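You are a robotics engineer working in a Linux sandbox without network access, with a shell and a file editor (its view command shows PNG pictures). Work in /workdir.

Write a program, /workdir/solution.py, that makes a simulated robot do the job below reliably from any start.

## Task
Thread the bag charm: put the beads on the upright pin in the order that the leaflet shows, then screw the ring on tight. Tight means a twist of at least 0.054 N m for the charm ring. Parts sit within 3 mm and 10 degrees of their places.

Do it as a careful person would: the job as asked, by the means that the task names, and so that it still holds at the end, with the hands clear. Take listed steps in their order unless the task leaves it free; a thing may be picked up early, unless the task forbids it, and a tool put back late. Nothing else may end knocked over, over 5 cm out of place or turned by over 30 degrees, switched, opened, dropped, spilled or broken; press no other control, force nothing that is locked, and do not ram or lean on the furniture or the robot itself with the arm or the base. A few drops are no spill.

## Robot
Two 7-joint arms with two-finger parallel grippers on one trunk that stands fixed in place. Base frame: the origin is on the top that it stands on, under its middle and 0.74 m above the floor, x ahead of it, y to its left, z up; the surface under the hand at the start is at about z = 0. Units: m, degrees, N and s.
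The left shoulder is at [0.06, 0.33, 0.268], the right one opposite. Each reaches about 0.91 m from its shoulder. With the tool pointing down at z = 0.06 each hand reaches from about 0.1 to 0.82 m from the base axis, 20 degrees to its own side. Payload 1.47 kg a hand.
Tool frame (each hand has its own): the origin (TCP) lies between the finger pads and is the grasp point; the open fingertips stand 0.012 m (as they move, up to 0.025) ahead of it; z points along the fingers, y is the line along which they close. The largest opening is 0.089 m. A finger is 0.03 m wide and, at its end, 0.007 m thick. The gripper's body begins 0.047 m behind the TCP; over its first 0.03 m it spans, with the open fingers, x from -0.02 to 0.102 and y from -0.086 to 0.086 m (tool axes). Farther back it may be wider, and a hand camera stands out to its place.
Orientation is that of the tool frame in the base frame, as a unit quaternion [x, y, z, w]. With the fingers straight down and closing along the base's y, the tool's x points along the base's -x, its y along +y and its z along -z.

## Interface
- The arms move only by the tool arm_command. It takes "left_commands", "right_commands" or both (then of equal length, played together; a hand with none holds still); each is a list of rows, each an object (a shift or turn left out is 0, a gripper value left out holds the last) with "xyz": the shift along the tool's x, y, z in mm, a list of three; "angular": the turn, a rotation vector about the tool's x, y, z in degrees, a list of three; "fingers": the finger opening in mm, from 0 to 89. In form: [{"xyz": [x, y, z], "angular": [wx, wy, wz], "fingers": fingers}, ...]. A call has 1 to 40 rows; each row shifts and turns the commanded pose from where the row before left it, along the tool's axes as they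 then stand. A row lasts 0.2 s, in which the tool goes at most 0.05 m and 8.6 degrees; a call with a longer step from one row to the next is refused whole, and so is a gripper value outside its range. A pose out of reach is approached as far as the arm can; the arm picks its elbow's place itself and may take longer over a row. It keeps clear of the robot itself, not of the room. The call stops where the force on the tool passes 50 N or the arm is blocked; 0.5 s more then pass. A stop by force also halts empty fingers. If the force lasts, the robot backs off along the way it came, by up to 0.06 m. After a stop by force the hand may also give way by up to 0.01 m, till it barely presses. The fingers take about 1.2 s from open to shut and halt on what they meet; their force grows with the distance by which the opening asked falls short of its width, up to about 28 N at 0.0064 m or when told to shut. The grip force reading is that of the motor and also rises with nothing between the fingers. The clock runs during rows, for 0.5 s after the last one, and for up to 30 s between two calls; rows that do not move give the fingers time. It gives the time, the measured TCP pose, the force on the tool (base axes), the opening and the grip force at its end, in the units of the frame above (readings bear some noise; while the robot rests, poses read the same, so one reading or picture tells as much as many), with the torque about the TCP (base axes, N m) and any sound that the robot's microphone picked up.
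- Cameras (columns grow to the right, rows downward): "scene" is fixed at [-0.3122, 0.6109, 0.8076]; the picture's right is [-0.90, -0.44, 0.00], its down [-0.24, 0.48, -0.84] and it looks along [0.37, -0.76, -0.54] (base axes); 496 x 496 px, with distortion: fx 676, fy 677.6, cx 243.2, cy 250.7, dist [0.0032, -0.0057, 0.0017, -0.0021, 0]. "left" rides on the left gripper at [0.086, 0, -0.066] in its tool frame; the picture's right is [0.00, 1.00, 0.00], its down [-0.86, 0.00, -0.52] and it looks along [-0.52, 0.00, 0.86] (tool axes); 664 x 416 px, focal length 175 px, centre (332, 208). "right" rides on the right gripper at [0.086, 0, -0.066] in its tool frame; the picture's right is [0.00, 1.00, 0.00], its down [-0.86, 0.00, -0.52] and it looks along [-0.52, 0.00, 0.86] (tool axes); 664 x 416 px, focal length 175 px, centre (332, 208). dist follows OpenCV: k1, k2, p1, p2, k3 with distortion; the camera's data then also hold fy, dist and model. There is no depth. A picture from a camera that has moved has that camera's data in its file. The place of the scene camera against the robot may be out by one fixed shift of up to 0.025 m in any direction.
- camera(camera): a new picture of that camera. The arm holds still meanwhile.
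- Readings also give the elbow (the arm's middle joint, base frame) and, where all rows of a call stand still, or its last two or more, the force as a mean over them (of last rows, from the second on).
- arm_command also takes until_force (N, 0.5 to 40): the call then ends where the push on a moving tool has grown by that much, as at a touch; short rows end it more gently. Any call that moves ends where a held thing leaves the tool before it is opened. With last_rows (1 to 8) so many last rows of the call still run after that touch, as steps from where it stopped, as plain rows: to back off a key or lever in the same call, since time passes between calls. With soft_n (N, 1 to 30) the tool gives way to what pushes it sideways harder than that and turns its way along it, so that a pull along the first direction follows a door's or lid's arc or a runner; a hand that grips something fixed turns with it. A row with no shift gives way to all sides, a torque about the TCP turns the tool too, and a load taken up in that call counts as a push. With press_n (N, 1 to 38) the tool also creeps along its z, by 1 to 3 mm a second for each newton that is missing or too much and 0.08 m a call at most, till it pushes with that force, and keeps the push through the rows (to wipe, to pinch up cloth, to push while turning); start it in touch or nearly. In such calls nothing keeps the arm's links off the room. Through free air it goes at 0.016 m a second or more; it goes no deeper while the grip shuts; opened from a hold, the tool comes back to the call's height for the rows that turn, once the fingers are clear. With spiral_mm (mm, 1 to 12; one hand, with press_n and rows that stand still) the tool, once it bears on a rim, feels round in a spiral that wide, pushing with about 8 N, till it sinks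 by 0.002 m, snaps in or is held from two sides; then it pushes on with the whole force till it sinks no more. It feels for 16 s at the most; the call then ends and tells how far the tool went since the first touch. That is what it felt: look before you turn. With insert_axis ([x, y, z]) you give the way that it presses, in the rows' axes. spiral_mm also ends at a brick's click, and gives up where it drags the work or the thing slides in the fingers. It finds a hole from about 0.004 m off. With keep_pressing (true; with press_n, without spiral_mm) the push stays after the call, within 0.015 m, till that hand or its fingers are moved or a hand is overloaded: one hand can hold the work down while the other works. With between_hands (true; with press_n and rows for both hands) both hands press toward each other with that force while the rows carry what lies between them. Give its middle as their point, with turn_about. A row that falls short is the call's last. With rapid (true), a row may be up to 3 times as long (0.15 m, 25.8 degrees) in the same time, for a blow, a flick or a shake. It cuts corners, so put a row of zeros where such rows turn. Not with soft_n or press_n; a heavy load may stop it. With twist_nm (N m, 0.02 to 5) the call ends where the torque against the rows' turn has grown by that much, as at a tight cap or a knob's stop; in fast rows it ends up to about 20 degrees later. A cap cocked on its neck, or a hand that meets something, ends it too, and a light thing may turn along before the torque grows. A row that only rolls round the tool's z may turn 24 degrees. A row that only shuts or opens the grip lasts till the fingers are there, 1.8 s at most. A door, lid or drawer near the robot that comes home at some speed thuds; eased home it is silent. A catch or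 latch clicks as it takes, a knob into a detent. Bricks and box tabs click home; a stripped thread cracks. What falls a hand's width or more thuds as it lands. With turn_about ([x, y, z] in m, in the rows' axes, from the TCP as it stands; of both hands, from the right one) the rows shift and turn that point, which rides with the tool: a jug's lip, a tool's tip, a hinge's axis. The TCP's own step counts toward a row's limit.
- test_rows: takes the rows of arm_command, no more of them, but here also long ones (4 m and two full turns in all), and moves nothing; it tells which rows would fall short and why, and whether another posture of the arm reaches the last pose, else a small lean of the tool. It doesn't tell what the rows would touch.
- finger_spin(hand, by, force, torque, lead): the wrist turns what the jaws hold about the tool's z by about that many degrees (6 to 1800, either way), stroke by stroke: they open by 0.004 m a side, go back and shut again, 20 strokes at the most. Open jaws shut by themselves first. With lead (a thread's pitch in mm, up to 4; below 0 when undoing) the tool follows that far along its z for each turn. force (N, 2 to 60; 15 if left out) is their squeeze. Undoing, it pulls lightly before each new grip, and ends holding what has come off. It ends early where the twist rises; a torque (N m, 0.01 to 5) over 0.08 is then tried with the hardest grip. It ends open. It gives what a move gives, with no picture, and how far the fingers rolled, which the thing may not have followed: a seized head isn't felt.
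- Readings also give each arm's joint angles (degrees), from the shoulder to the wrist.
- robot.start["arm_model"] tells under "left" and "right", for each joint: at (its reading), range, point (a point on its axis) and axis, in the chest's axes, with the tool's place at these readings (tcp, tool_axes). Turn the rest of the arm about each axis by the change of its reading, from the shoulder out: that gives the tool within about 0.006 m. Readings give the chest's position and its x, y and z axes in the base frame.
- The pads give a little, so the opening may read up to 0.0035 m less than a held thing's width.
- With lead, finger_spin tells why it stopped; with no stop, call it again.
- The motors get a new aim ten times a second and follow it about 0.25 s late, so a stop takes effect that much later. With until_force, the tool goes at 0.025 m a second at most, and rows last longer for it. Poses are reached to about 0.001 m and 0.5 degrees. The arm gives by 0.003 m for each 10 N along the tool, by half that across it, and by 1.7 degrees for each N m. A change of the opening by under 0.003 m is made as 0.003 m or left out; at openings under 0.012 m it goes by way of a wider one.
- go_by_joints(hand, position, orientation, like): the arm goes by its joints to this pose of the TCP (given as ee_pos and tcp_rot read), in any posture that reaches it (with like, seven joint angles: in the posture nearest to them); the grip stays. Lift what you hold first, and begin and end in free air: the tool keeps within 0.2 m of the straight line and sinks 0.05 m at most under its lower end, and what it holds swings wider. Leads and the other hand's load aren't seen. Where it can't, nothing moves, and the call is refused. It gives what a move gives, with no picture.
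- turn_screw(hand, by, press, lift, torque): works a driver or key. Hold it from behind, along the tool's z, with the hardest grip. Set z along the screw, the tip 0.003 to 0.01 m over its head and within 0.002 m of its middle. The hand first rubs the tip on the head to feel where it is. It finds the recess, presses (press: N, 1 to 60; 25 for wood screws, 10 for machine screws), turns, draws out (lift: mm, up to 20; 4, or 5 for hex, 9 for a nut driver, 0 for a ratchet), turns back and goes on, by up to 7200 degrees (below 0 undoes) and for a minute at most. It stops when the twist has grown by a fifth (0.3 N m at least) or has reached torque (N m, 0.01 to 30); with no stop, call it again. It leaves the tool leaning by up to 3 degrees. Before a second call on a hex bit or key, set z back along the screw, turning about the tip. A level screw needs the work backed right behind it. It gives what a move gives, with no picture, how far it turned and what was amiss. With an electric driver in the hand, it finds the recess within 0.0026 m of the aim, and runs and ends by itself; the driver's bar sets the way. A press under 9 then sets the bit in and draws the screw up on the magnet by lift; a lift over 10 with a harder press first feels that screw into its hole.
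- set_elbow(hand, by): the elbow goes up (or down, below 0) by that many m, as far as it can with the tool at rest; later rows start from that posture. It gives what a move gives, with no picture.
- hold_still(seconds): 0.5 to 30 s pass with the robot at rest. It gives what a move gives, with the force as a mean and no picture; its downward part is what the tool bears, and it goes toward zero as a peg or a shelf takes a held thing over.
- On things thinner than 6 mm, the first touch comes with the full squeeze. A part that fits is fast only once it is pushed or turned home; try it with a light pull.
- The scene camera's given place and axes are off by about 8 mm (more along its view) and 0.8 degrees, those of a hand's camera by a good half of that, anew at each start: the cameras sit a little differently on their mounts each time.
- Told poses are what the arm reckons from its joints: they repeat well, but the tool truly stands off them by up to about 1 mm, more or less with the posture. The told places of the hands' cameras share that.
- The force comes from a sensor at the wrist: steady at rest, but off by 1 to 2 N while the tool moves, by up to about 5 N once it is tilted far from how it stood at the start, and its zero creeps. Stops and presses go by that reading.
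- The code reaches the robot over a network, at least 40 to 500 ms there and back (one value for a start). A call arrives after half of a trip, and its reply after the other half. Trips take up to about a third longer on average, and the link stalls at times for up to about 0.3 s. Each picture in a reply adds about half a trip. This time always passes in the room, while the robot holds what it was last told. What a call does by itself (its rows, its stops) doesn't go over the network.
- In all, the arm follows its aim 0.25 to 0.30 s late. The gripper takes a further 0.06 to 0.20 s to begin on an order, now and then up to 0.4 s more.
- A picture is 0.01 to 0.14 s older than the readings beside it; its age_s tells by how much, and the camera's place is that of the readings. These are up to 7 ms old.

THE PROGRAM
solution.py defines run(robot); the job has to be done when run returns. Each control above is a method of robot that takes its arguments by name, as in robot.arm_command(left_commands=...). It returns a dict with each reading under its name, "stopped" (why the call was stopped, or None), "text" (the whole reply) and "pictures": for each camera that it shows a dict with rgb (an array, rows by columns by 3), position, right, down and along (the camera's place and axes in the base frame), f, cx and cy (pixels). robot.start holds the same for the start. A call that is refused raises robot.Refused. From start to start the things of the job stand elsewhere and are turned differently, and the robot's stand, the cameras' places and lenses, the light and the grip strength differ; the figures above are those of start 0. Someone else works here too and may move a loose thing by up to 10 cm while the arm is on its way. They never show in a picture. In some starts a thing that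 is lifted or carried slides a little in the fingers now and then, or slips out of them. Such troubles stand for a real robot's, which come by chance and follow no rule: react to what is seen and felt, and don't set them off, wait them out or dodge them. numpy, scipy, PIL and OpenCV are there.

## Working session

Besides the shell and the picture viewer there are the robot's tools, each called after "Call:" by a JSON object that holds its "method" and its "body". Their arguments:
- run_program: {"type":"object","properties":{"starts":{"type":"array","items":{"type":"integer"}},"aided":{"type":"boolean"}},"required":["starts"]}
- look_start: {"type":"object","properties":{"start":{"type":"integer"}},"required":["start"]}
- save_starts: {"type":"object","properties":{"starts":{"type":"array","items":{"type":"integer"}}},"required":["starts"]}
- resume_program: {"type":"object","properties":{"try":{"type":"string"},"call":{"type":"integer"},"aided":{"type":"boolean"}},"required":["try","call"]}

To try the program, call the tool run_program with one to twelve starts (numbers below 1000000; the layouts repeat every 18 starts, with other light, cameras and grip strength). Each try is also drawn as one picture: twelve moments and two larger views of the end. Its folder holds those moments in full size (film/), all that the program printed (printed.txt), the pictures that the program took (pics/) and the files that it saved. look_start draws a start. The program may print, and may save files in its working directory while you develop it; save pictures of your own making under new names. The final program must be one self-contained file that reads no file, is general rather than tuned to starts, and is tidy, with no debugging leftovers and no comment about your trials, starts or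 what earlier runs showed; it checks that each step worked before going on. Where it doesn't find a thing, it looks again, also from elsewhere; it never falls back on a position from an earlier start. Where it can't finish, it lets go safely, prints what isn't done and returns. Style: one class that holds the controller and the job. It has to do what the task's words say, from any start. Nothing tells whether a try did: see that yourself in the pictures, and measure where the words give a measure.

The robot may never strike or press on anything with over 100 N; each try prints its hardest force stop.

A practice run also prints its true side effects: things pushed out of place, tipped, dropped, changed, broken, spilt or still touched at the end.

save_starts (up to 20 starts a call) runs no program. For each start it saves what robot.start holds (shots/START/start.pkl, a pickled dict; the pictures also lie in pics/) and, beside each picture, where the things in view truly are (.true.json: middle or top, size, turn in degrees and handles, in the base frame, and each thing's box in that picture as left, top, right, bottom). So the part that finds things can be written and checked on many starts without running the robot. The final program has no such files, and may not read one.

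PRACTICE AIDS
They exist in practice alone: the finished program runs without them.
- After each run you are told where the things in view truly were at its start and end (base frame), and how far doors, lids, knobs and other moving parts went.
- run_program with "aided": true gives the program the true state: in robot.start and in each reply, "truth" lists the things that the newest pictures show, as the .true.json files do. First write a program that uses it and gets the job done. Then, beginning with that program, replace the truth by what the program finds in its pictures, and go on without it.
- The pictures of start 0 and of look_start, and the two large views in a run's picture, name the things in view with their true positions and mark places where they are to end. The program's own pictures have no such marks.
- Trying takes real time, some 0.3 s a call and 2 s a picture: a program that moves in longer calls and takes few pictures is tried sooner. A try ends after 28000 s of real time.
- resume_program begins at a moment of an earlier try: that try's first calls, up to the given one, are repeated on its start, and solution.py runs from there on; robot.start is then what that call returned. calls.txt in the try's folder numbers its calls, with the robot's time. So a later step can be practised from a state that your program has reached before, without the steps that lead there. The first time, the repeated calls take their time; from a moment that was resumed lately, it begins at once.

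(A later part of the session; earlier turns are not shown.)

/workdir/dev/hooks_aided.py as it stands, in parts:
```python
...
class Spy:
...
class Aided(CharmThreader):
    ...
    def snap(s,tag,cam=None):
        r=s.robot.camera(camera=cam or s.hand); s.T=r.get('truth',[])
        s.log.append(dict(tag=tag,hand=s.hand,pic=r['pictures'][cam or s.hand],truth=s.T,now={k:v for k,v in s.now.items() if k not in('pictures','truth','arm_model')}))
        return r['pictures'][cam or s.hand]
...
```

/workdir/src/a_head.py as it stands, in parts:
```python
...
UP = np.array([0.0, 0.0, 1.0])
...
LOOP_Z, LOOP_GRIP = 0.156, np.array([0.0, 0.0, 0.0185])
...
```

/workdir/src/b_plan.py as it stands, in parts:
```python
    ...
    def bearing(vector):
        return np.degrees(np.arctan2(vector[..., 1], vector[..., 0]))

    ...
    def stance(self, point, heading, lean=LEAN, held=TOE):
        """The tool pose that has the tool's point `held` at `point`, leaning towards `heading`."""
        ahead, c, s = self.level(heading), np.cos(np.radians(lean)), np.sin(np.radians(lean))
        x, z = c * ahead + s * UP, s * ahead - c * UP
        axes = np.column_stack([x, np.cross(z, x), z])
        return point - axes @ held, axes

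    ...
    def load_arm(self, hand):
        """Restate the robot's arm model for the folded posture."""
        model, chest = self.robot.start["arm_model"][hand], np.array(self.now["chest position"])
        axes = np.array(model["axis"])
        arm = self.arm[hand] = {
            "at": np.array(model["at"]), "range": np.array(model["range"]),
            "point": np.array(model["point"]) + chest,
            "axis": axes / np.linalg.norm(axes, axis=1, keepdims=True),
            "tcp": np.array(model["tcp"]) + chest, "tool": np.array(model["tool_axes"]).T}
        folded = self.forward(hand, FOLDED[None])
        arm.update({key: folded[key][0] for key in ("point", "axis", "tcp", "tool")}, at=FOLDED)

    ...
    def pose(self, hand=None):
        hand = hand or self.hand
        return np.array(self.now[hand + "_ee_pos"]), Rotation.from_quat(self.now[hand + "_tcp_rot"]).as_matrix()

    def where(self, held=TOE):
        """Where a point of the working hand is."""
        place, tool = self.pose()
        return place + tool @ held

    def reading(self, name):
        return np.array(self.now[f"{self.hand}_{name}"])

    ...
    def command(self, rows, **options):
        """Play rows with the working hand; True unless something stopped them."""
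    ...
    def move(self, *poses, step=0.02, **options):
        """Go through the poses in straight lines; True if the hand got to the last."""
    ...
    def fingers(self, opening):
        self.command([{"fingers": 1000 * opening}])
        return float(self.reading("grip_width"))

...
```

View /workdir/runs/015_start5/film.png

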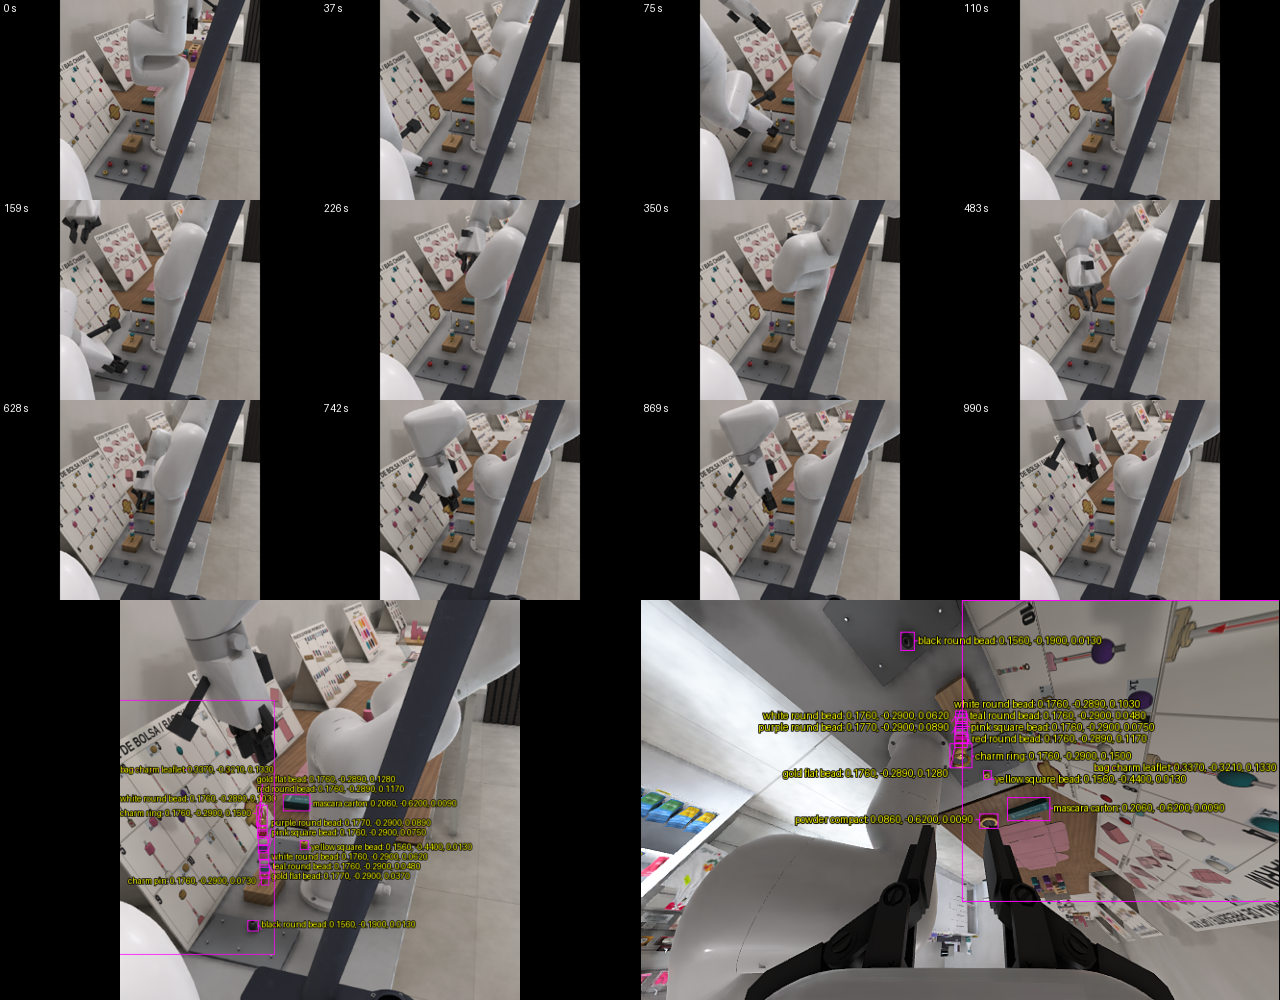

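```bash
cd /workdir && sed -n '236,310p;372,383p' runs/015_start5/trace.txt | cut -c1-175
```

```text
   T purple round bead [0.176, -0.29, 0.089] -87.0 0
   T charm pin [0.176, -0.29, 0.073] -90.0 0
== white
 plans left []
 plans right [((0.99), [-46, -43, -36, 154, 6, 97, -137], 2)]
 plans left [((0.09), [24, -16, 11, 115, 10, 74, -47], 2)]
  go_ l n0  t314 [0.3836, 0.0497, 0.3555] F [0.1, 0.1, -0.1] Tz 0.01 w 0.0259 [ 25 -16  10 115  11  74 -48] 
  go_ r n0  t316 [0.2863, -0.4828, 0.2743] F [0.1, -0.7, 0.0] Tz 0.0 w 0.0259 [  16  -32  -52  128   -2   95 -131] 
  go_ r n0  t319 [0.1462, -0.4416, 0.2178] F [0.5, -1.1, -0.3] Tz 0.09 w 0.0259 [ -46  -43  -36  154    6   97 -137] 
GO right {'heading': (68.574), 'opening': (0.026), 'ahead': (0), 'cost': (0.105)} 5.5s
  arm r n1 26.0 t320 [0.1462, -0.4417, 0.2175] F [0.4, -0.6, -0.5] Tz 0.07 w 0.0259 [ -46  -43  -36  154    6   97 -137] 
  arm r n7  t322 [0.1458, -0.4419, 0.0785] F [0.8, -0.8, -0.4] Tz 0.11 w 0.0259 [ -37  -20  -50  164    7   69 -154] 
   T white round bead [0.176, -0.289, 0.062] -102.0 0
   T white round bead [0.164, -0.396, 0.013] -84.0 0
  arm r n1 26.0 t323 [0.1459, -0.4421, 0.0787] F [0.6, -0.7, -0.7] Tz 0.09 w 0.0259 [ -37  -20  -50  164    7   69 -154] 
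  arm r n3  t325 [0.1543, -0.4212, 0.0562] F [0.2, -0.6, -0.5] Tz 0.05 w 0.0259 [ -34  -17  -50  168   10   63 -156] 
  arm r n10 {'until_force': 4} t328 [0.1614, -0.402, 0.0354] F [0.3, -0.4, -0.7] Tz 0.06 w 0.0259 [ -31  -14  -51  172   15   56 -159] 
  arm r n14 {'until_force': 3} t329 [0.1617, -0.4027, 0.0342] F [0.7, -0.9, 0.2] Tz 0.1 w 0.0259 [ -30  -14  -51  172   16   56 -159] ["stopped in row 4 (right hand): the forc
  arm r n1  t330 [0.1615, -0.4024, 0.0359] F [0.5, -0.6, -0.6] Tz 0.08 w 0.0259 [ -31  -15  -51  172   15   56 -158] 
  arm r n1 0 t332 [0.1587, -0.4013, 0.0358] F [-10.5, 0.4, 1.9] Tz 0.2 w 0.0151 [ -31  -14  -51  172   14   56 -158] 
  arm r n1 26.0 t333 [0.1587, -0.4014, 0.0359] F [0.4, -0.6, -0.5] Tz 0.07 w 0.0263 [ -31  -14  -51  172   14   56 -158] 
  arm r n1  t334 [0.1614, -0.4032, 0.0389] F [0.3, -0.6, -0.7] Tz 0.06 w 0.0263 [ -31  -15  -51  172   14   57 -158] 
  arm r n1 0 t336 [0.1613, -0.4029, 0.0389] F [0.4, -0.5, -0.1] Tz 0.08 w 0.0 [ -32  -16  -51  172   14   57 -157] 
  arm r n1 26.0 t338 [0.1613, -0.4029, 0.0389] F [0.3, -0.7, -0.5] Tz 0.07 w 0.0259 [ -32  -16  -51  172   14   57 -157] 
  arm r n8  t340 [0.1454, -0.4416, 0.0817] F [0.2, -0.7, -0.5] Tz 0.05 w 0.0259 [ -38  -21  -50  164    6   69 -152] 
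  arm r n7  t342 [0.145, -0.4412, 0.2183] F [0.3, -0.9, -0.6] Tz 0.07 w 0.0259 [ -45  -44  -37  154    6   97 -136] 
== white
 plans left []
 plans right [((0.74), [-43, -41, -37, 153, 6, 97, -138], 2)]
  go_ r n0  t344 [0.1482, -0.4426, 0.2181] F [0.3, -0.7, -0.7] Tz 0.06 w 0.0259 [ -43  -42  -37  153    6   97 -137] 
GO right {'heading': (71.83), 'opening': (0.026), 'ahead': (0), 'cost': (0.145)} 1.2s
  arm r n1 26.0 t344 [0.1482, -0.4425, 0.2181] F [0.1, -0.6, -0.7] Tz 0.04 w 0.0259 [ -43  -42  -37  153    6   97 -137] 
  arm r n8  t347 [0.1491, -0.4421, 0.0778] F [0.3, -1.0, -0.4] Tz 0.07 w 0.0259 [ -34  -18  -51  163    7   69 -155] 
   T white round bead [0.176, -0.289, 0.062] -102.0 0
   T white round bead [0.155, -0.408, 0.014] -46.0 43
  arm r n8  t350 [0.1492, -0.4434, 0.2187] F [0.4, -0.9, -0.5] Tz 0.08 w 0.0259 [ -42  -42  -38  153    6   97 -137] 
== white
 plans left []
 plans right [((0.46), [-27, -44, -49, 150, -1, 98, -133], 2)]
  go_ r n0  t351 [0.1433, -0.4561, 0.2178] F [0.3, -0.8, -0.6] Tz 0.07 w 0.0259 [ -28  -44  -49  150    0   98 -134] 
GO right {'heading': (76.706), 'opening': (0.026), 'ahead': (0), 'cost': (0.003)} 1.5s
  arm r n1 26.0 t352 [0.1433, -0.456, 0.2176] F [0.3, -0.7, -0.5] Tz 0.07 w 0.0259 [ -28  -44  -48  150    0   98 -134] 
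  arm r n7  t355 [0.1432, -0.456, 0.0779] F [0.4, -0.8, -0.6] Tz 0.07 w 0.0259 [ -13  -23  -71  160   -2   70 -150] 
   T white round bead [0.176, -0.289, 0.062] -102.0 0
   T white round bead [0.155, -0.408, 0.014] -46.0 43
  arm r n1 26.0 t356 [0.1434, -0.4564, 0.0783] F [0.3, -0.7, -0.4] Tz 0.06 w 0.0259 [ -14  -23  -71  160   -2   70 -150] 
  arm r n3  t357 [0.1485, -0.4348, 0.0561] F [0.3, -0.4, -0.4] Tz 0.06 w 0.0259 [ -11  -22  -73  164   -2   64 -150] 
  arm r n10 {'until_force': 4} t360 [0.1534, -0.4152, 0.0359] F [0.3, -1.0, -0.5] Tz 0.07 w 0.0259 [  -6  -18  -76  168    2   58 -154] 
  arm r n14 {'until_force': 3} t362 [0.154, -0.415, 0.0343] F [0.4, -1.1, 0.1] Tz 0.07 w 0.0259 [  -5  -18  -77  168    3   57 -154] ["stopped in row 4 (right hand): the force
  arm r n1  t363 [0.1537, -0.415, 0.0356] F [0.4, -0.9, -0.6] Tz 0.08 w 0.0259 [  -6  -18  -76  168    2   58 -154] 
  arm r n1 0 t364 [0.1538, -0.4148, 0.0356] F [0.4, -0.8, -0.4] Tz 0.06 w 0.0155 [  -6  -18  -76  168    2   58 -154] 
  arm r n8  t366 [0.1439, -0.4562, 0.078] F [0.3, -0.5, -0.7] Tz 0.06 w 0.0155 [ -14  -23  -70  160   -2   70 -150] 
  arm r n7  t369 [0.1433, -0.4565, 0.2184] F [0.3, -0.8, -0.7] Tz 0.06 w 0.0155 [ -27  -44  -49  149   -1   98 -133] 
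 plans right [((0.42), [2, -37, -33, 151, 3, 102, -149], 2)]
  go_ r n0  t370 [0.1854, -0.3553, 0.2178] F [0.1, -1.3, -0.1] Tz -0.05 w 0.0155 [   2  -37  -33  151    3  102 -149] 
GO right {'heading': (130), 'cost': (0.0)} 2.2s
  arm r n4  t372 [0.186, -0.3565, 0.148] F [0.2, -1.2, 0.0] Tz -0.05 w 0.0155 [   3  -30  -37  158    1   88 -154] 
  arm r n4  t374 [0.2397, -0.3107, 0.148] F [0.0, -1.4, -0.4] Tz -0.07 w 0.0155 [  12  -21  -33  154   13   83 -151] 
   T white round bead [0.176, -0.289, 0.062] -102.0 0
   T white round bead [0.235, -0.305, 0.126] 7.0 43
   T charm pin [0.176, -0.29, 0.073] -90.0 0
held off [-0.493   0.5268  7.1366]
  arm r n2  t376 [0.2396, -0.311, 0.1882] F [0.1, -1.1, -0.4] Tz -0.05 w 0.0155 [  11  -27  -32  151   12   90 -147] 
  arm r n4  t377 [0.1801, -0.2961, 0.1838] F [0.1, -1.4, -0.3] Tz -0.07 w 0.0155 [   6  -42  -29  161    8   93 -142] 
  arm r n8  t380 [0.1808, -0.2959, 0.1744] F [0.0, -1.3, -0.1] Tz -0.08 w 0.0155 [   6  -40  -30  162    8   91 -143] 
  arm r n15 {'until_force': 3} t382 [0.1808, -0.2962, 0.1694] F [0.0, -1.1, 0.3] Tz -0.06 w 0.0155 [   6  -40  -30  162    8   90 -144] ["stopped in row 7 (right hand): the fo
  arm r n1  t383 [0.1805, -0.2962, 0.1742] F [0.1, -1.2, -0.3] Tz -0.06 w 0.0155 [   6  -40  -30  162    8   91 -143] 
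  arm r n4  t385 [0.1803, -0.2943, 0.1744] F [0.2, -1.3, -0.3] Tz -0.06 w 0.0155 [   6  -41  -29  162    8   91 -143] 
  arm r n4  t386 [0.1802, -0.2947, 0.1742] F [0.2, -1.1, -0.2] Tz -0.04 w 0.0155 [   6  -40  -29  162    8   91 -143] 
  arm r n4  t388 [0.18, -0.2946, 0.1745] F [0.1, -1.1, 0.0] Tz -0.04 w 0.0155 [   6  -41  -29  162    8   91 -142] 
  arm r n15 {'until_force': 3} t391 [0.1804, -0.2948, 0.1696] F [0.1, -1.1, 0.4] Tz -0.06 w 0.0155 [   6  -40  -29  163    8   90 -143] ["stopped in row 7 (right hand): the fo
  arm r n1  t392 [0.1795, -0.2947, 0.1743] F [0.3, -1.3, -0.3] Tz -0.05 w 0.0155 [   6  -41  -29  162    8   91 -142] 
  arm r n4  t393 [0.1801, -0.2964, 0.1741] F [0.2, -1.1, -0.1] Tz -0.04 w 0.0155 [   6  -41  -30  162    8   91 -144] 
  arm r n4  t395 [0.1788, -0.2956, 0.1744] F [0.3, -1.1, -0.1] Tz -0.03 w 0.0155 [   6  -41  -30  162    8   92 -143] 
  arm r n4  t396 [0.1804, -0.2962, 0.1747] F [0.2, -1.1, -0.3] Tz -0.05 w 0.0155 [   6  -41  -30  162    8   92 -143] 
   T white round bead [0.176, -0.289, 0.103] -11.0 0
   T charm pin [0.176, -0.29, 0.073] -90.0 0
== red
 plans left [((0.46), [84, -15, -21, 154, -51, -7, 38], 2)]
 plans right [((0.68), [8, -36, -10, 156, 29, 89, -134], 2)]
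 plans right [((0.12), [6, -29, -30, 128, 28, 94, -111], 2)]
  go_ r n0  t502 [0.3605, -0.337, 0.3563] F [0.6, -1.2, -0.9] Tz 0.08 w 0.0256 [   6  -29  -30  128   28   94 -111] 
  go_ l n0  t504 [0.3998, -0.0275, 0.2843] F [1.2, -0.7, 0.1] Tz 0.01 w 0.0259 [ 53 -15  -3 134 -19  34  -6] 
  go_ l n0  t506 [0.3181, -0.0971, 0.2685] F [1.4, -0.4, 1.0] Tz -0.03 w 0.0299 [ 70 -17 -14 144 -34  12  17] ['stopped (left hand): the force on the tool passed its limit at 
  go_ l n0  t507 [0.4013, -0.0266, 0.2847] F [1.3, -0.7, 0.4] Tz 0.02 w 0.031 [ 53 -15  -4 134 -19  34  -5] 
  go_ l n0  t509 [0.188, -0.1215, 0.2191] F [0.2, -0.6, -0.5] Tz -0.02 w 0.031 [ 83 -15 -20 155 -47  -7  34] 
GO left {'heading': (283.675), 'opening': (0.026), 'ahead': (0), 'cost': (0.0)} 7.3s
```

```bash
cd /workdir && sed -n '484,520p' runs/015_start5/trace.txt | cut -c1-150; tail -150 runs/015_start5/trace.txt | awk '/ T charm ring/{printf "\n%s\n",$0} /Tz/{for(i=1;i<=NF;i++) if($i=="Tz") printf "%s ",$(i+1)}'
```

```text
   T charm pin [0.176, -0.29, 0.073] -90.0 0
held off [-0.4608 -0.1088 15.9364]
  arm r n3  t638 [0.2393, -0.3108, 0.1888] F [0.1, -1.4, -0.7] Tz -0.07 w 0.014 [  11  -27  -31  151   12   90 -146] 
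  arm r n4  t639 [0.18, -0.2957, 0.1833] F [0.2, -1.5, -0.6] Tz -0.06 w 0.014 [   6  -42  -29  161    8   93 -142] 
  arm r n7  t642 [0.1808, -0.2954, 0.1747] F [0.2, -1.5, -0.3] Tz -0.07 w 0.014 [   6  -41  -29  162    8   91 -143] 
  arm r n3  t643 [0.1805, -0.2954, 0.1747] F [0.1, -1.3, -0.4] Tz -0.07 w 0.014 [   6  -40  -30  162    8   92 -143] 
  arm r n15 {'until_force': 3} t646 [0.1805, -0.2952, 0.1659] F [0.2, -1.4, 0.4] Tz -0.07 w 0.014 [   7  -39  -30  163    8   90 -144] ["stopped in ro
   T charm ring [0.176, -0.29, 0.153] -50.0 0
   T charm pin [0.176, -0.29, 0.073] -90.0 0
  arm r n1 26.0 t648 [0.1805, -0.2952, 0.1659] F [0.1, -1.4, -0.2] Tz -0.06 w 0.0259 [   7  -39  -30  163    8   90 -144] 
  arm r n10  t651 [0.2075, -0.3277, 0.2082] F [0.2, -1.3, -0.3] Tz -0.07 w 0.0259 [   8  -34  -33  152    7   97 -145] 
   T charm ring [0.176, -0.29, 0.153] -50.0 0
   T charm pin [0.176, -0.29, 0.073] -90.0 0
  arm r n2  t653 [0.2075, -0.3275, 0.2384] F [0.2, -1.4, -0.4] Tz -0.06 w 0.0259 [   8  -37  -31  148    8  102 -143] 
 plans left [((1.54), [58, 27, 25, 86, -5, 62, 141], 2)]
 plans right [((1.7), [31, -61, 3, 160, -5, 97, -28], 2)]
  go_ r n0  t656 [0.1851, -0.2939, 0.2293] F [-0.3, -1.2, -0.3] Tz -0.06 w 0.0259 [ 20 -49 -14 154   1 100 -85] 
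  go_ r n0  t658 [0.1787, -0.2846, 0.2235] F [-0.6, -0.6, -0.5] Tz 0.03 w 0.0259 [ 31 -61   4 160  -5  97 -28] 
GO right {'heading': (60), 'lean': (-18), 'cost': (0.72)} 3.7s
  arm r n1 34.0 t659 [0.1786, -0.2847, 0.2235] F [-0.7, -0.8, -0.5] Tz 0.04 w 0.0338 [ 31 -61   4 160  -5  97 -28] 
  arm r n4  t661 [0.181, -0.2871, 0.2235] F [-0.6, -0.6, -0.5] Tz 0.02 w 0.0338 [ 23 -58   3 159  -2  97 -16] 
   T charm ring [0.176, -0.29, 0.153] -50.0 0
   T charm pin [0.176, -0.29, 0.073] -90.0 0
  arm r n10  t664 [0.1795, -0.2863, 0.1741] F [-0.8, -0.8, -0.3] Tz 0.02 w 0.0338 [ 23 -58   4 167  -1  89 -15] 
  arm r n1 0 t666 [0.1795, -0.2863, 0.1741] F [-0.9, -0.8, -0.2] Tz 0.03 w 0.0216 [ 23 -58   4 167  -1  89 -15] 
  arm r n16 {'twist_nm': 0.15} t670 [0.181, -0.2923, 0.1741] F [-0.2, -0.8, 0.2] Tz -0.01 w 0.0216 [ -3 -63   2 169  10  90  27] 
  arm r n1 34.0 t671 [0.181, -0.2922, 0.174] F [-0.3, -1.0, -0.4] Tz -0.02 w 0.0346 [ -3 -63   2 169  10  90  27] 
   T charm ring [0.176, -0.29, 0.152] -120.0 0
   T charm pin [0.176, -0.29, 0.073] -91.0 0
  arm r n15  t675 [0.1795, -0.2846, 0.1733] F [-0.6, -0.6, -0.7] Tz 0.04 w 0.0346 [ 30 -60   4 168  -5  89 -27] 
  arm r n1 0 t677 [0.1796, -0.2846, 0.1734] F [-0.8, -0.6, -0.7] Tz 0.04 w 0.0036 [ 30 -60   4 168  -5  89 -27] 
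  arm r n16 {'twist_nm': 0.15} t681 [0.1809, -0.293, 0.1731] F [-0.3, -0.8, -0.3] Tz -0.01 w 0.0036 [ -3 -63   2 169  10  90  26] 
  arm r n1 34.0 t682 [0.1809, -0.293, 0.1731] F [-0.4, -0.8, -0.4] Tz -0.02 w 0.0338 [ -3 -63   2 169  10  90  26] 
  arm r n15  t686 [0.1797, -0.2855, 0.1742] F [-0.8, -0.7, -0.8] Tz 0.04 w 0.0338 [ 30 -61   4 168  -5  89 -28] 
  arm r n1 0 t688 [0.1797, -0.2855, 0.1743] F [-0.9, -0.6, -0.7] Tz 0.04 w 0.0216 [ 30 -61   4 168  -5  89 -28] 
  arm r n16 {'twist_nm': 0.15} t692 [0.181, -0.2926, 0.174] F [-0.5, -0.9, -0.3] Tz -0.02 w 0.0216 [ -3 -63   3 169  10  90  26] 
  arm r n1 34.0 t693 [0.1809, -0.2926, 0.1739] F [-0.5, -1.0, -0.5] Tz -0.03 w 0.0346 [ -3 -63   3 169  11  90  26] 
0.05 0.05 0.0 -0.01 0.05 0.05 0.0 -0.01 
   T charm ring [0.176, -0.29, 0.15] 61.0 0
0.05 0.05 0.06 0.05 0.06 0.04 0.04 0.04 0.04 0.02 0.03 0.02 0.03 0.0 0.02 0.01 0.0 0.0 0.0 0.01 0.01 0.01 0.01 0.01 -0.01 
   T charm ring [0.176, -0.29, 0.15] -28.0 0
0.05 0.04 0.08 0.11 0.11 0.13 0.12 0.13 0.12 0.11 0.05 0.01 -0.05 -0.06 0.01 0.03 0.02 0.0 0.0 0.0 0.0 0.01 0.01 0.03 -0.01 
   T charm ring [0.176, -0.29, 0.15] -28.0 0
0.04 0.04 0.08 0.1 0.11 0.12 0.12 0.13 0.14 0.09 0.06 0.03 -0.05 -0.08 0.01 0.0 0.01 0.01 0.01 0.01 0.0 -0.01 0.01 0.02 -0.01 
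   T charm ring [0.176, -0.29, 0.15] -28.0 0
0.05 0.05 0.06 0.1 0.11 0.12 0.13 0.12 0.15 0.11 0.07 0.02 -0.03 -0.06 0.01 0.0 0.0 0.0 0.01 0.0 0.01 0.0 0.01 0.03 -0.01 
   T charm ring [0.176, -0.29, 0.15] -28.0 0
0.05 0.05 0.1 0.1 0.12 0.14 0.13 0.13 0.15 0.08 0.05 0.01 -0.07 -0.08 0.02 0.02 0.01 0.0 0.01 0.02 -0.01 0.0 0.0 0.03 0.0 
   T charm ring [0.176, -0.29, 0.15] -27.0 0
0.06 0.04 
   T charm ring [0.176, -0.29, 0.15] -27.0 0
```

```bash
cd /workdir && tail -8 runs/015_start5/calls.txt | cut -c1-150; cat > dev/viz.py <<'EOF'
import pickle,numpy as np,cv2,glob
def load(run): return pickle.load(open(glob.glob(f'/workdir/runs/{run}*/log.pkl')[0],'rb'))
def proj(p,X):
    d=X-p['position']; z=d@p['along']; z=np.where(z>1e-3,z,1e-3)
    return np.stack([p['cx']+p['f']*(d@p['right'])/z,p['cy']+p['f']*(d@p['down'])/z],-1)
def ortho(p,c,half,res,z,off=0.5):
    a=np.arange(-half,half,res); X=np.stack(np.broadcast_arrays(c[0]-a[:,None],c[1]-a[None],z),-1)
    uv=(proj(p,X)-off).astype(np.float32); return cv2.remap(p['rgb'],uv[...,0],uv[...,1],cv2.INTER_CUBIC)
def sheet(ims,cols,out='/workdir/pics/m.png',labels=None):
    h=max(i.shape[0] for i in ims); w=max(i.shape[1] for i in ims); rows=-(-len(ims)//cols); M=np.zeros((rows*h,cols*w,3),np.uint8)
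    for k,i in enumerate(ims):
        i=np.clip(i,0,255).astype(np.uint8)
        if i.ndim==2: i=np.dstack([i]*3)
        i=np.ascontiguousarray(i)
        if labels: cv2.putText(i,str(labels[k]),(2,11),0,0.4,(255,255,0),1)
        M[k//cols*h:k//cols*h+i.shape[0],k%cols*w:k%cols*w+i.shape[1]]=i
    cv2.imwrite(out,M[...,::-1])
def crop(p,u,v,r,s,rv=None):
    rv=rv or r
    return cv2.resize(cv2.getRectSubPix(p['rgb'],(2*r,2*rv),(float(u),float(v))),None,fx=s,fy=s,interpolation=cv2.INTER_CUBIC)
EOF
python3 - <<'EOF'
import sys; sys.path.insert(0,'/workdir/dev')
from viz import *
L=load('015'); print([l['tag'] for l in L[:9]])
sheet([l['pic']['rgb'] for l in L[2:8]],2,labels=[l['tag'] for l in L[2:8]])
EOF
```

```text
605 979.6 s arm_command
606 980.6 s arm_command
607 981.6 s arm_command
608 983.1 s arm_command
609 983.4 s camera
610 987.4 s arm_command
611 989.1 s arm_command
612 989.4 s camera
['start', 'start', 'over', 'mat', 'mat', 'leaflet', 'leaflet', 'hover gold', 'sight gold']
```

View /workdir/pics/m.png

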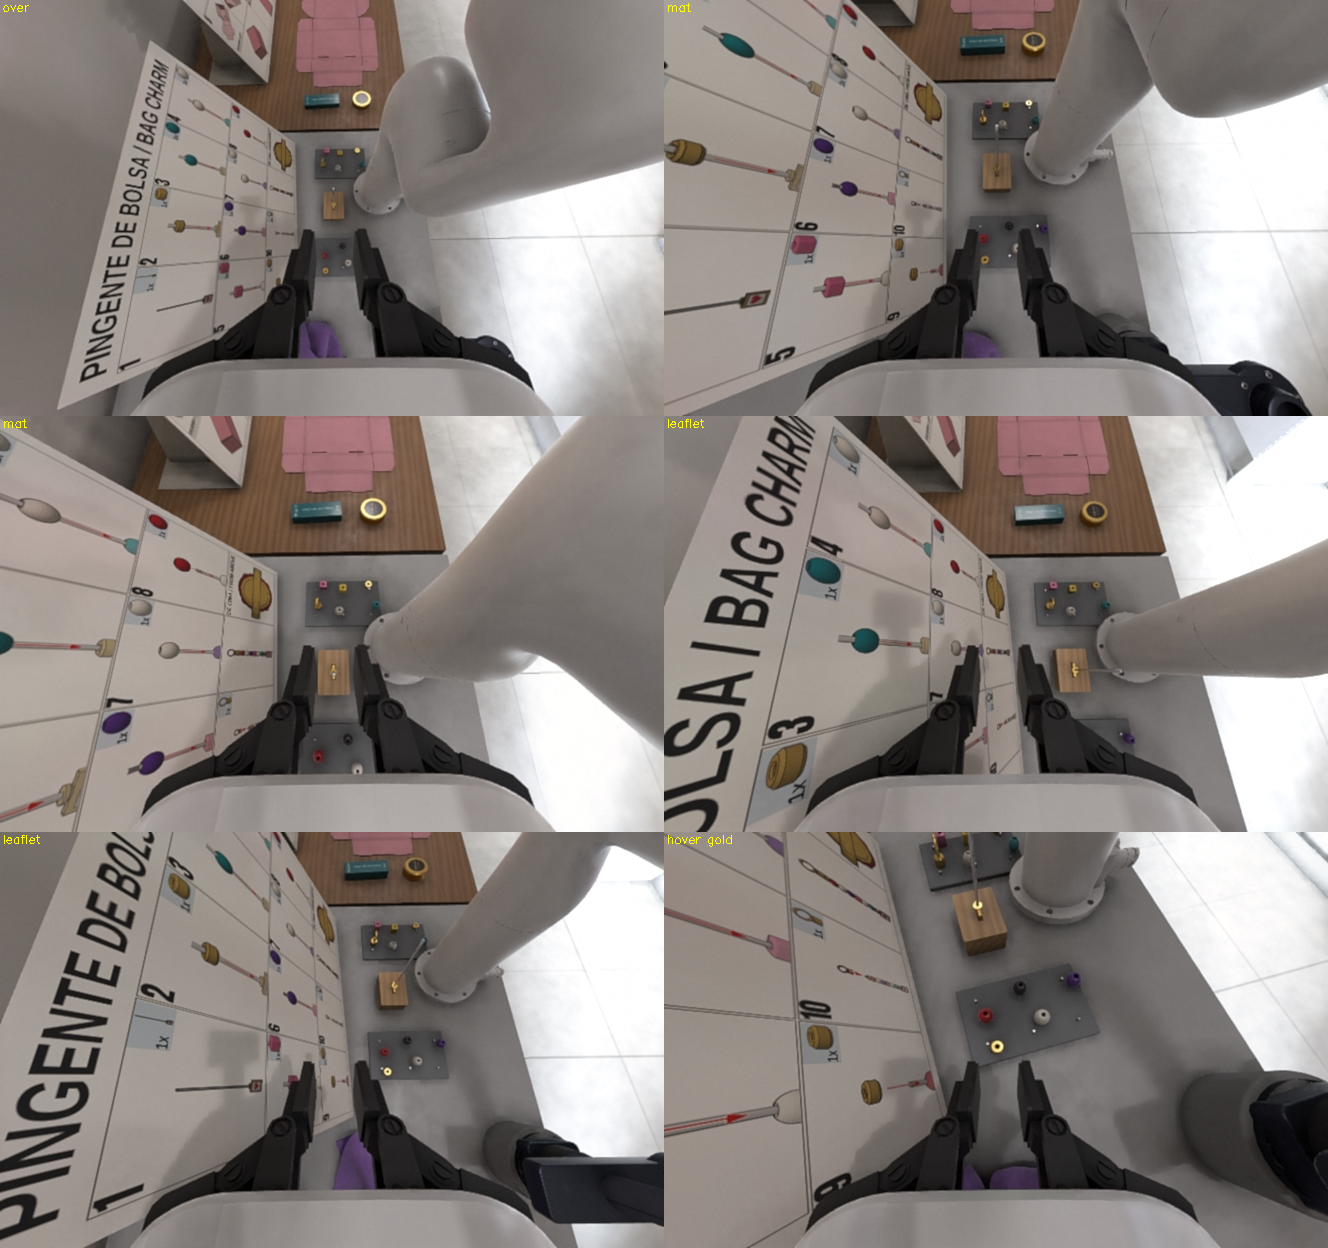

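```bash
cd /workdir && python3 - <<'EOF'
import sys; sys.path.insert(0,'/workdir/dev')
from viz import *
L=load('015')
c=np.array([0.367,-0.265,0]); y=np.radians(-87); r=np.array([np.cos(y),np.sin(y),0]); b=np.array([-r[1],r[0],0]); s=np.radians(70); up=b*np.cos(s)+np.array([0,0,np.sin(s)])
foot=c-0.0965*b
a=np.arange(-0.23,0.23,0.0007); h=np.arange(0.30,-0.02,-0.0007)
X=foot+a[None,:,None]*r+h[:,None,None]*up; ims=[]
for i in (2,3,6,0):
    uv=(proj(L[i]['pic'],X)-0.5).astype(np.float32); ims.append(cv2.remap(L[i]['pic']['rgb'],uv[...,0],uv[...,1],cv2.INTER_CUBIC))
ims+= [ortho(L[3]['pic'],[0.16,-0.29],0.23,0.0007,0.006)[100:557],ortho(L[6]['pic'],[0.1,-0.1],0.23,0.0007,0.006)[100:557]]
sheet(ims,2)
EOF
cat > dev/t1.py <<'EOF'
def run(robot):
    s=Aided(Spy(robot)); s.hand='right'; s.pin=np.array([0.176,-0.29,0.14]); loop=s.pin*[1,1,0]+LOOP_Z*UP
    at=lambda turn,z=0: s.stance(loop+z*UP,60-turn,-18,LOOP_GRIP)
    def tq():
        r=robot.hold_still(seconds=1); return r['right_torque'][2]
    s.move(at(87)); print(robot.hold_still(seconds=1)['text'][-700:]); print('open',[tq() for _ in range(5)])
    s.fingers(0); print('shut',[tq() for _ in range(3)])
    ax=s.pose()[1].T@-UP
    for i in range(40):
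        s.command([{'angular':(ax*1.0).tolist()}],turn_about=LOOP_GRIP.tolist()); t=s.now['text']
        yaw=''
        if i%4==3: s.snap('t'); yaw=[(q['yaw'],q['centre'][2]) for q in s.T if q['name'] in('charm ring','charm pin')]
        print(i,round(s.bearing(s.pose()[1][:,0]),1),s.reading('torque')[2],tq(),s.reading('grip_width'),yaw,'CRACK' if 'crack' in t else '')
        if 'crack' in t or s.reading('torque')[2]>0.9: break
EOF
cat src/a_head.py src/b_plan.py src/d_job.py dev/hooks_aided.py dev/t1.py > solution.py
```

```text
(no output)
```

View /workdir/pics/m.png

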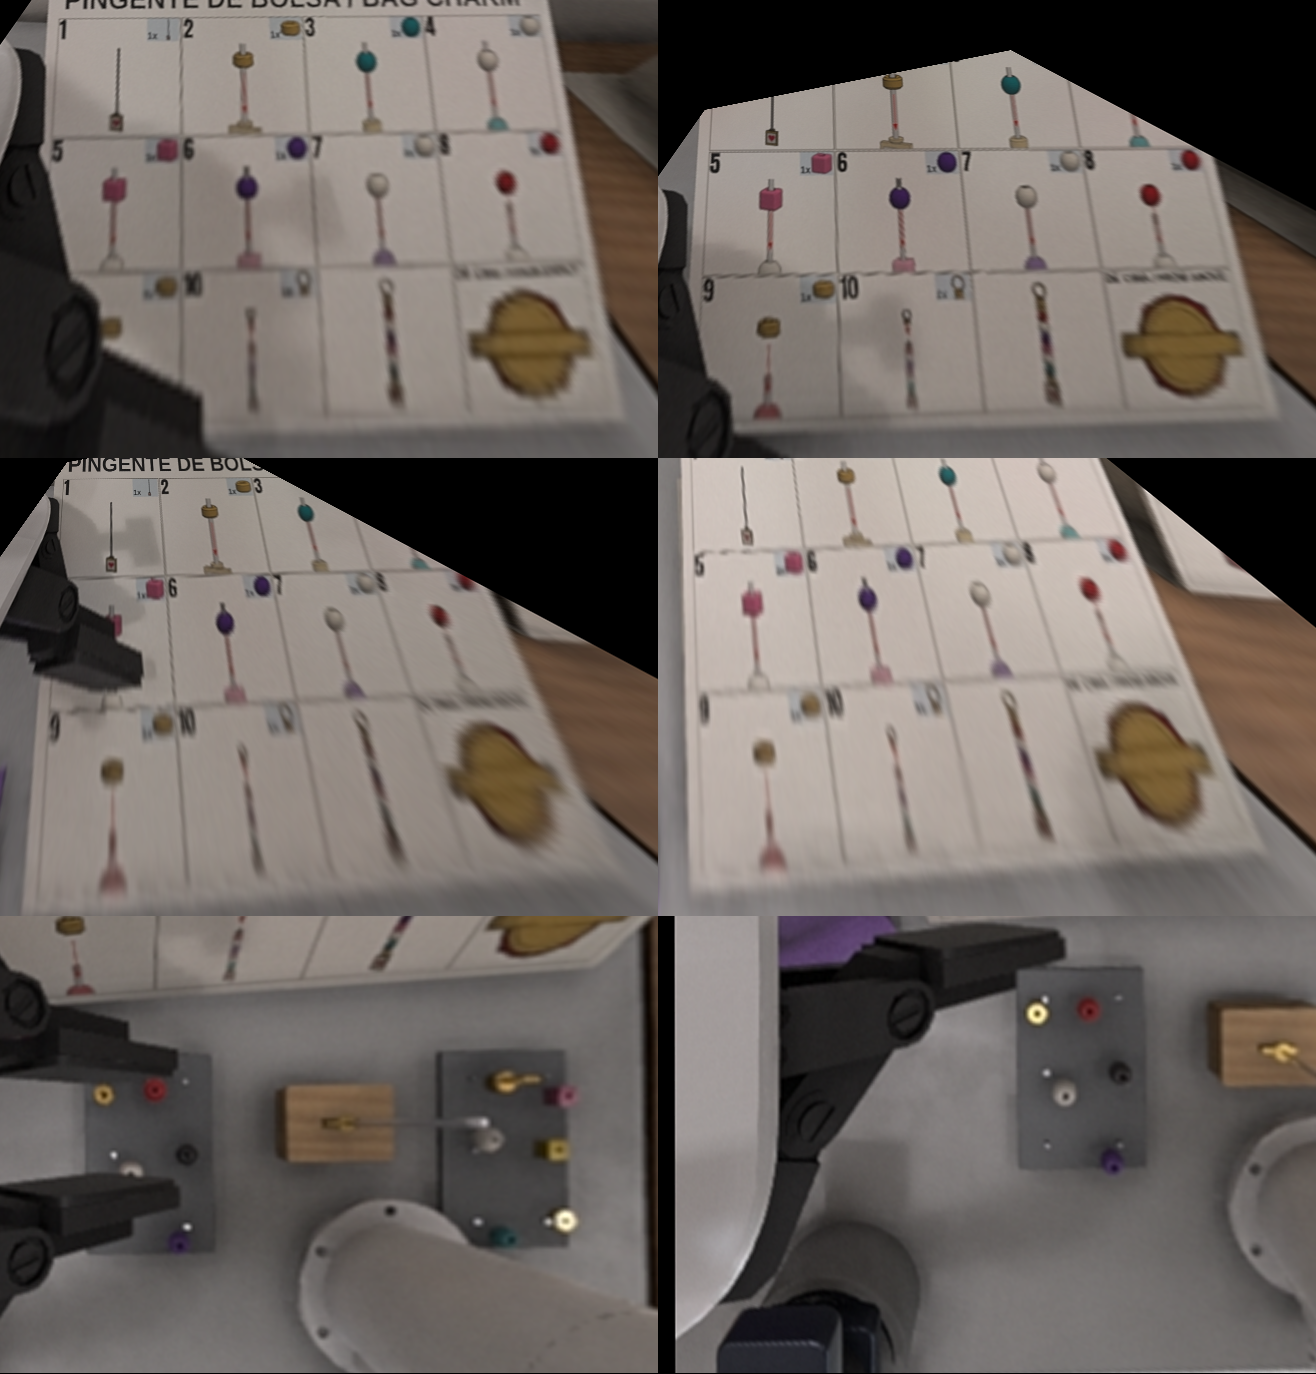

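Call:
{"method": "resume_program", "body": {"try": "015_start5", "call": 609, "aided": true}}

```text
start 5: the program ran to its end; ended at 1118 s after 101 calls; force stops 1, the hardest at 82 N; side effects: chm ring is still touched; picture: runs/016_start5/film.png
truly, at the start (base frame, m): gold flat bead middle [0.197, -0.134, 0.01], turned -91.0 degrees; teal round bead middle [0.096, -0.406, 0.013], turned -81.0 degrees; white round bead middle [0.144, -0.152, 0.013], turned -113.0 degrees; pink square bead middle [0.192, -0.447, 0.013], turned -90.0 degrees; purple round bead middle [0.096, -0.183, 0.013], turned -108.0 degrees; white round bead middle [0.164, -0.396, 0.013], turned -84.0 degrees; red round bead middle [0.2, -0.169, 0.013], turned -92.0 degrees; gold flat bead middle [0.107, -0.448, 0.01], turned -91.0 degrees; charm ring middle [0.203, -0.407, 0.022], turned -93.0 degrees; pink gift box right front ear middle [0.047, -0.776, 0.002], turned to -0.0 degrees (shut 90.0, open 0.0); bag charm leaflet middle [0.367, -0.265, 0.133], turned -87.0 degrees; powder compact middle [0.086, -0.62, 0.009], turned -90.0 degrees; pink gift box wall top middle [0.156, -0.743, 0.002], turned to -0.0 degrees (shut 90.0, open 0.0); pink gift box inner wall middle [0.156, -0.713, 0.002], turned to -0.0 degrees (shut 90.0, open 0.0); pink gift box front wall middle [0.156, -0.774, 0.002], turned to -0.0 degrees (shut 90.0, open 0.0); pink gift box right side middle [0.047, -0.868, 0.002], turned to -0.0 degrees (shut 90.0, open 0.0)
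truly, at the end (base frame, m): gold flat bead middle [0.177, -0.29, 0.037], turned -109.0 degrees; teal round bead middle [0.176, -0.29, 0.048], turned -46.0 degrees; white round bead middle [0.176, -0.29, 0.062], turned -104.0 degrees; pink square bead middle [0.177, -0.291, 0.075], turned -2.0 degrees; purple round bead middle [0.177, -0.29, 0.089], turned -91.0 degrees; white round bead middle [0.176, -0.29, 0.103], turned -13.0 degrees; red round bead middle [0.177, -0.29, 0.117], turned -137.0 degrees; gold flat bead middle [0.177, -0.29, 0.128], turned -45.0 degrees; charm ring middle [0.176, -0.29, 0.15], turned -53.0 degrees; charm pin middle [0.176, -0.29, 0.073], turned -93.0 degrees; bag charm leaflet middle [0.337, -0.321, 0.133], turned -86.0 degrees; black round bead middle [0.156, -0.19, 0.013], turned -90.0 degrees; yellow square bead middle [0.156, -0.44, 0.013], turned -90.0 degrees; mascara carton middle [0.206, -0.62, 0.009], turned -87.0 degrees
truly, parts that move: pink gift box right front ear turns from 90 (shut) to 0 (open) degrees: -0 at the start, -0 to -0 on the way, -0 at the end; pink gift box wall top turns from 90 (shut) to 0 (open) degrees: -0 at the start, -0 to -0 on the way, -0 at the end; pink gift box inner wall turns from 90 (shut) to 0 (open) degrees: -0 at the start, -0 to -0 on the way, -0 at the end; pink gift box front wall turns from 90 (shut) to 0 (open) degrees: -0 at the start, -0 to -0 on the way, -0 at the end; pink gift box right side turns from 90 (shut) to 0 (open) degrees: -0 at the start, -0 to -0 on the way, -0 at the end; pink gift box left front ear turns from 90 (shut) to 0 (open) degrees: -0 at the start, -0 to -0 on the way, -0 at the end
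t_mean force: [0.45, 0.1, -0.78]
left_torque: [-0.02, 0.06, 0.01]
left_grip_width: 0.0256
left_grip_force: 0.1
left_joint angles: [36.4, -12.2, -0.5, 109.9, 10.2, 81.3, -85.6]
left_elbow: [0.0521, 0.337, 0.566]
right_ee_pos: [0.1812, -0.293, 0.1745]
right_tcp_rot: [0.96, -0.231, -0.153, -0.036]
right_contact_force: [-0.3, -0.7, -0.3]
right_mean force: [-0.32, -0.73, -0.33]
right_torque: [0.11, -0.03, 0.0]
right_grip_width: 0.0338
right_grip_force: 0.0
right_joint angles: [-2.1, -61.9, 2.5, 168.2, 9.9, 90.2, 24.4]
right_elbow: [-0.174, -0.319, 0.4518]
chest position: [-0.0001, -0.0001, 0.2678]
chest axes: [[1.0, 0.0, 0.0], [0.0, 1.0, 0.0], [0.0, 0.0, 1.0]]
stops so far: 1, the hardest at 82 N
open [0.0, -0.01, 0.0, 0.0, 0.0]
shut [0.0, -0.01, 0.0]
0 -28.0 0.0 0.01 0.0036  
1 -28.9 0.02 0.02 0.0036  
2 -30.0 0.03 0.02 0.0036  
3 -31.0 0.03 0.03 0.0036 [(-31.0, 0.15), (-91.0, 0.073)] 
4 -31.8 0.04 0.04 0.0036  
5 -32.8 0.05 0.04 0.0036  
6 -33.9 0.04 0.04 0.0036  
7 -34.8 0.06 0.05 0.0036 [(-35.0, 0.15), (-91.0, 0.073)] 
8 -35.8 0.05 0.05 0.0036  
9 -36.8 0.06 0.06 0.0036  
10 -37.9 0.07 0.06 0.0036  
11 -38.7 0.07 0.07 0.0036 [(-38.0, 0.15), (-91.0, 0.073)] 
12 -39.8 0.07 0.07 0.0036  
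13 -40.8 0.07 0.07 0.0036  
14 -41.8 0.08 0.07 0.0036  
15 -42.9 0.08 0.08 0.0036 [(-43.0, 0.15), (-91.0, 0.073)] 
16 -44.0 0.08 0.08 0.0036  
17 -44.9 0.08 0.08 0.0036  
18 -45.9 0.1 0.09 0.0036  
19 -46.6 0.1 0.09 0.0036 [(-46.0, 0.15), (-91.0, 0.073)] 
20 -47.8 0.1 0.1 0.0036  
21 -48.7 0.1 0.1 0.0036  
22 -49.7 0.1 0.1 0.0036  
23 -50.8 0.09 0.1 0.0036 [(-51.0, 0.15), (-91.0, 0.073)] 
24 -51.8 0.1 0.1 0.0036  
25 -52.7 0.19 0.19 0.0036  
26 -53.4 0.29 0.28 0.0036  
27 -54.2 0.4 0.37 0.004 [(-53.0, 0.15), (-92.0, 0.073)] 
28 -55.2 0.46 0.44 0.004  
29 -55.9 0.46 0.45 0.0043  
30 -57.2 0.49 0.48 0.0047  
31 -58.2 0.48 0.5 0.005 [(-53.0, 0.15), (-93.0, 0.073)] 
32 -58.9 0.51 0.5 0.005  
33 -60.0 0.52 0.51 0.0058  
34 -61.1 0.54 0.52 0.0061  
35 -62.0 0.54 0.5 0.0065 [(-53.0, 0.15), (-93.0, 0.073)] 
36 -63.0 0.53 0.52 0.0065  
37 -64.3 0.55 0.54 0.0068  
38 -65.0 0.56 0.55 0.0072  
39 -66.2 0.56 0.52 0.0076 [(-53.0, 0.15), (-93.0, 0.073)]
```

```bash
cd /workdir && python3 - <<'EOF'
import sys; sys.path.insert(0,'/workdir/dev')
from viz import *
from scipy.optimize import minimize
L=load('015')
c=np.array([0.367,-0.265,0])
def rect(i,x,res=0.001,a0=-0.23,a1=0.23,h0=0.35,h1=-0.02):
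    y=np.radians(x[2]); r=np.array([np.cos(y),np.sin(y),0]); b=np.array([-r[1],r[0],0]); s=np.radians(x[0]); up=b*np.cos(s)+np.array([0,0,np.sin(s)])
    X=c-x[1]/1000*b+np.arange(a0,a1,res)[None,:,None]*r+np.arange(h0,h1,-res)[:,None,None]*up
    uv=(proj(L[i]['pic'],X)-0.5).astype(np.float32); return cv2.remap(L[i]['pic']['rgb'],uv[...,0],uv[...,1],cv2.INTER_LINEAR)
def f(x):
    I=[rect(i,x,0.002,-0.1,0.18,0.22,0.03).astype(np.float32).mean(2) for i in (0,2,6,3)]
    I=[cv2.GaussianBlur(i,(0,0),1.5)-cv2.GaussianBlur(i,(0,0),8) for i in I]; I=[i/i.std() for i in I]
    return -np.mean(sum(I)**2)
r=min((minimize(f,[s,96,-87],method='Nelder-Mead') for s in (50,55,60)),key=lambda r:r.fun); print(r.x,r.fun)
sheet([rect(i,r.x,0.0007) for i in (0,2)],2)
EOF
sed -n 376,383p runs/015_start5/trace.txt | cut -c1-120; grep -n " 50[2-9]\.[0-9] s" runs/015_start5/calls.txt | cut -c1-250
```

```text
[ 58.83837679 101.18154786 -85.92029118] -12.548791885375977
 plans right [((0.68), [8, -36, -10, 156, 29, 89, -134], 2)]
 plans right [((0.12), [6, -29, -30, 128, 28, 94, -111], 2)]
  go_ r n0  t502 [0.3605, -0.337, 0.3563] F [0.6, -1.2, -0.9] Tz 0.08 w 0.0256 [   6  -29  -30  128   28   94 -111] 
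  go_ l n0  t504 [0.3998, -0.0275, 0.2843] F [1.2, -0.7, 0.1] Tz 0.01 w 0.0259 [ 53 -15  -3 134 -19  34  -6] 
  go_ l n0  t506 [0.3181, -0.0971, 0.2685] F [1.4, -0.4, 1.0] Tz -0.03 w 0.0299 [ 70 -17 -14 144 -34  12  17] ['stopped 
  go_ l n0  t507 [0.4013, -0.0266, 0.2847] F [1.3, -0.7, 0.4] Tz 0.02 w 0.031 [ 53 -15  -4 134 -19  34  -5] 
  go_ l n0  t509 [0.188, -0.1215, 0.2191] F [0.2, -0.6, -0.5] Tz -0.02 w 0.031 [ 83 -15 -20 155 -47  -7  34] 
GO left {'heading': (283.675), 'opening': (0.026), 'ahead': (0), 'cost': (0.0)} 7.3s
312:312 502.5 s go_by_joints
313:313 504.3 s go_by_joints
314:314 505.9 s go_by_joints
315:315 507.3 s go_by_joints
316:316 509.2 s go_by_joints
```

View /workdir/pics/m.png

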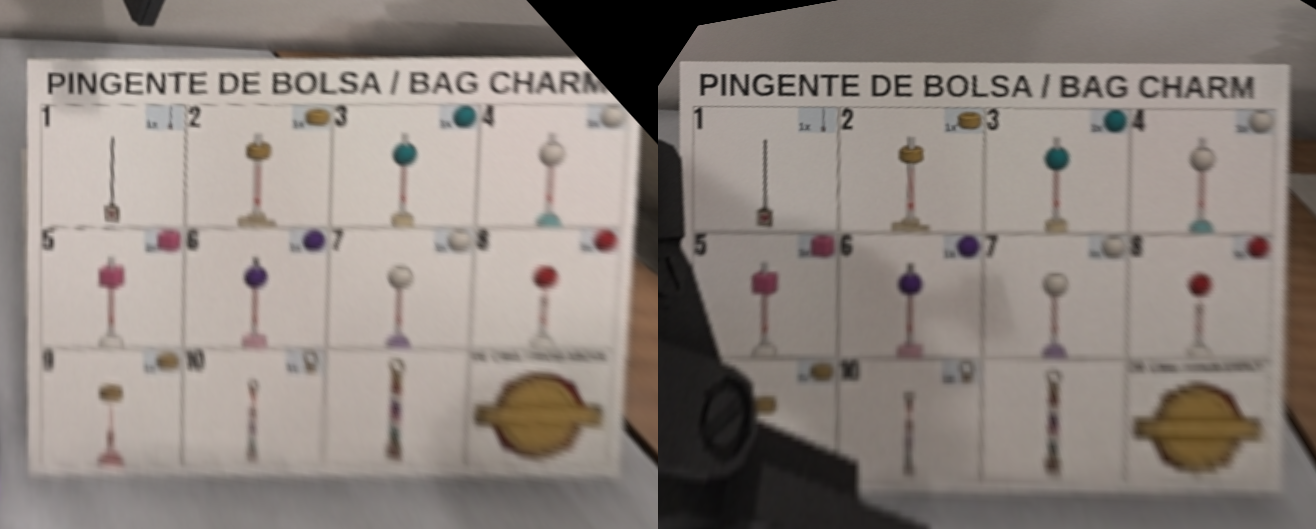

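```bash
cd /workdir && python3 - <<'EOF'
import sys; sys.path.insert(0,'/workdir/dev')
from viz import *
ims=[]
for s in range(18):
    d=pickle.load(open(f'shots/{s}/start.pkl','rb'))
    c,y=((0.504,0.33),45) if s in(1,13) else ((0.176,-0.29),-90)
    u=np.array([np.cos(np.radians(y)),np.sin(np.radians(y)),0]); n=np.array([-u[1],u[0],0])
    a=np.arange(-0.8,0.8,0.003); b=np.arange(0.45,-0.2,-0.003); X=np.r_[c,0]+a[None,:,None]*u+b[:,None,None]*n; I=[]
    for h in('left','right'):
        uv=proj(d['pictures'][h],X).astype(np.float32); I.append(cv2.remap(d['pictures'][h]['rgb'],uv[...,0],uv[...,1],1))
    im=np.where((a<0.25)[None,:,None],I[0],I[1]); im[np.argmin(abs(b-0.1)),::4]=(255,0,0); ims.append(im)
sheet(ims,3,labels=list(range(18)))
EOF
```

```text
(no output)
```

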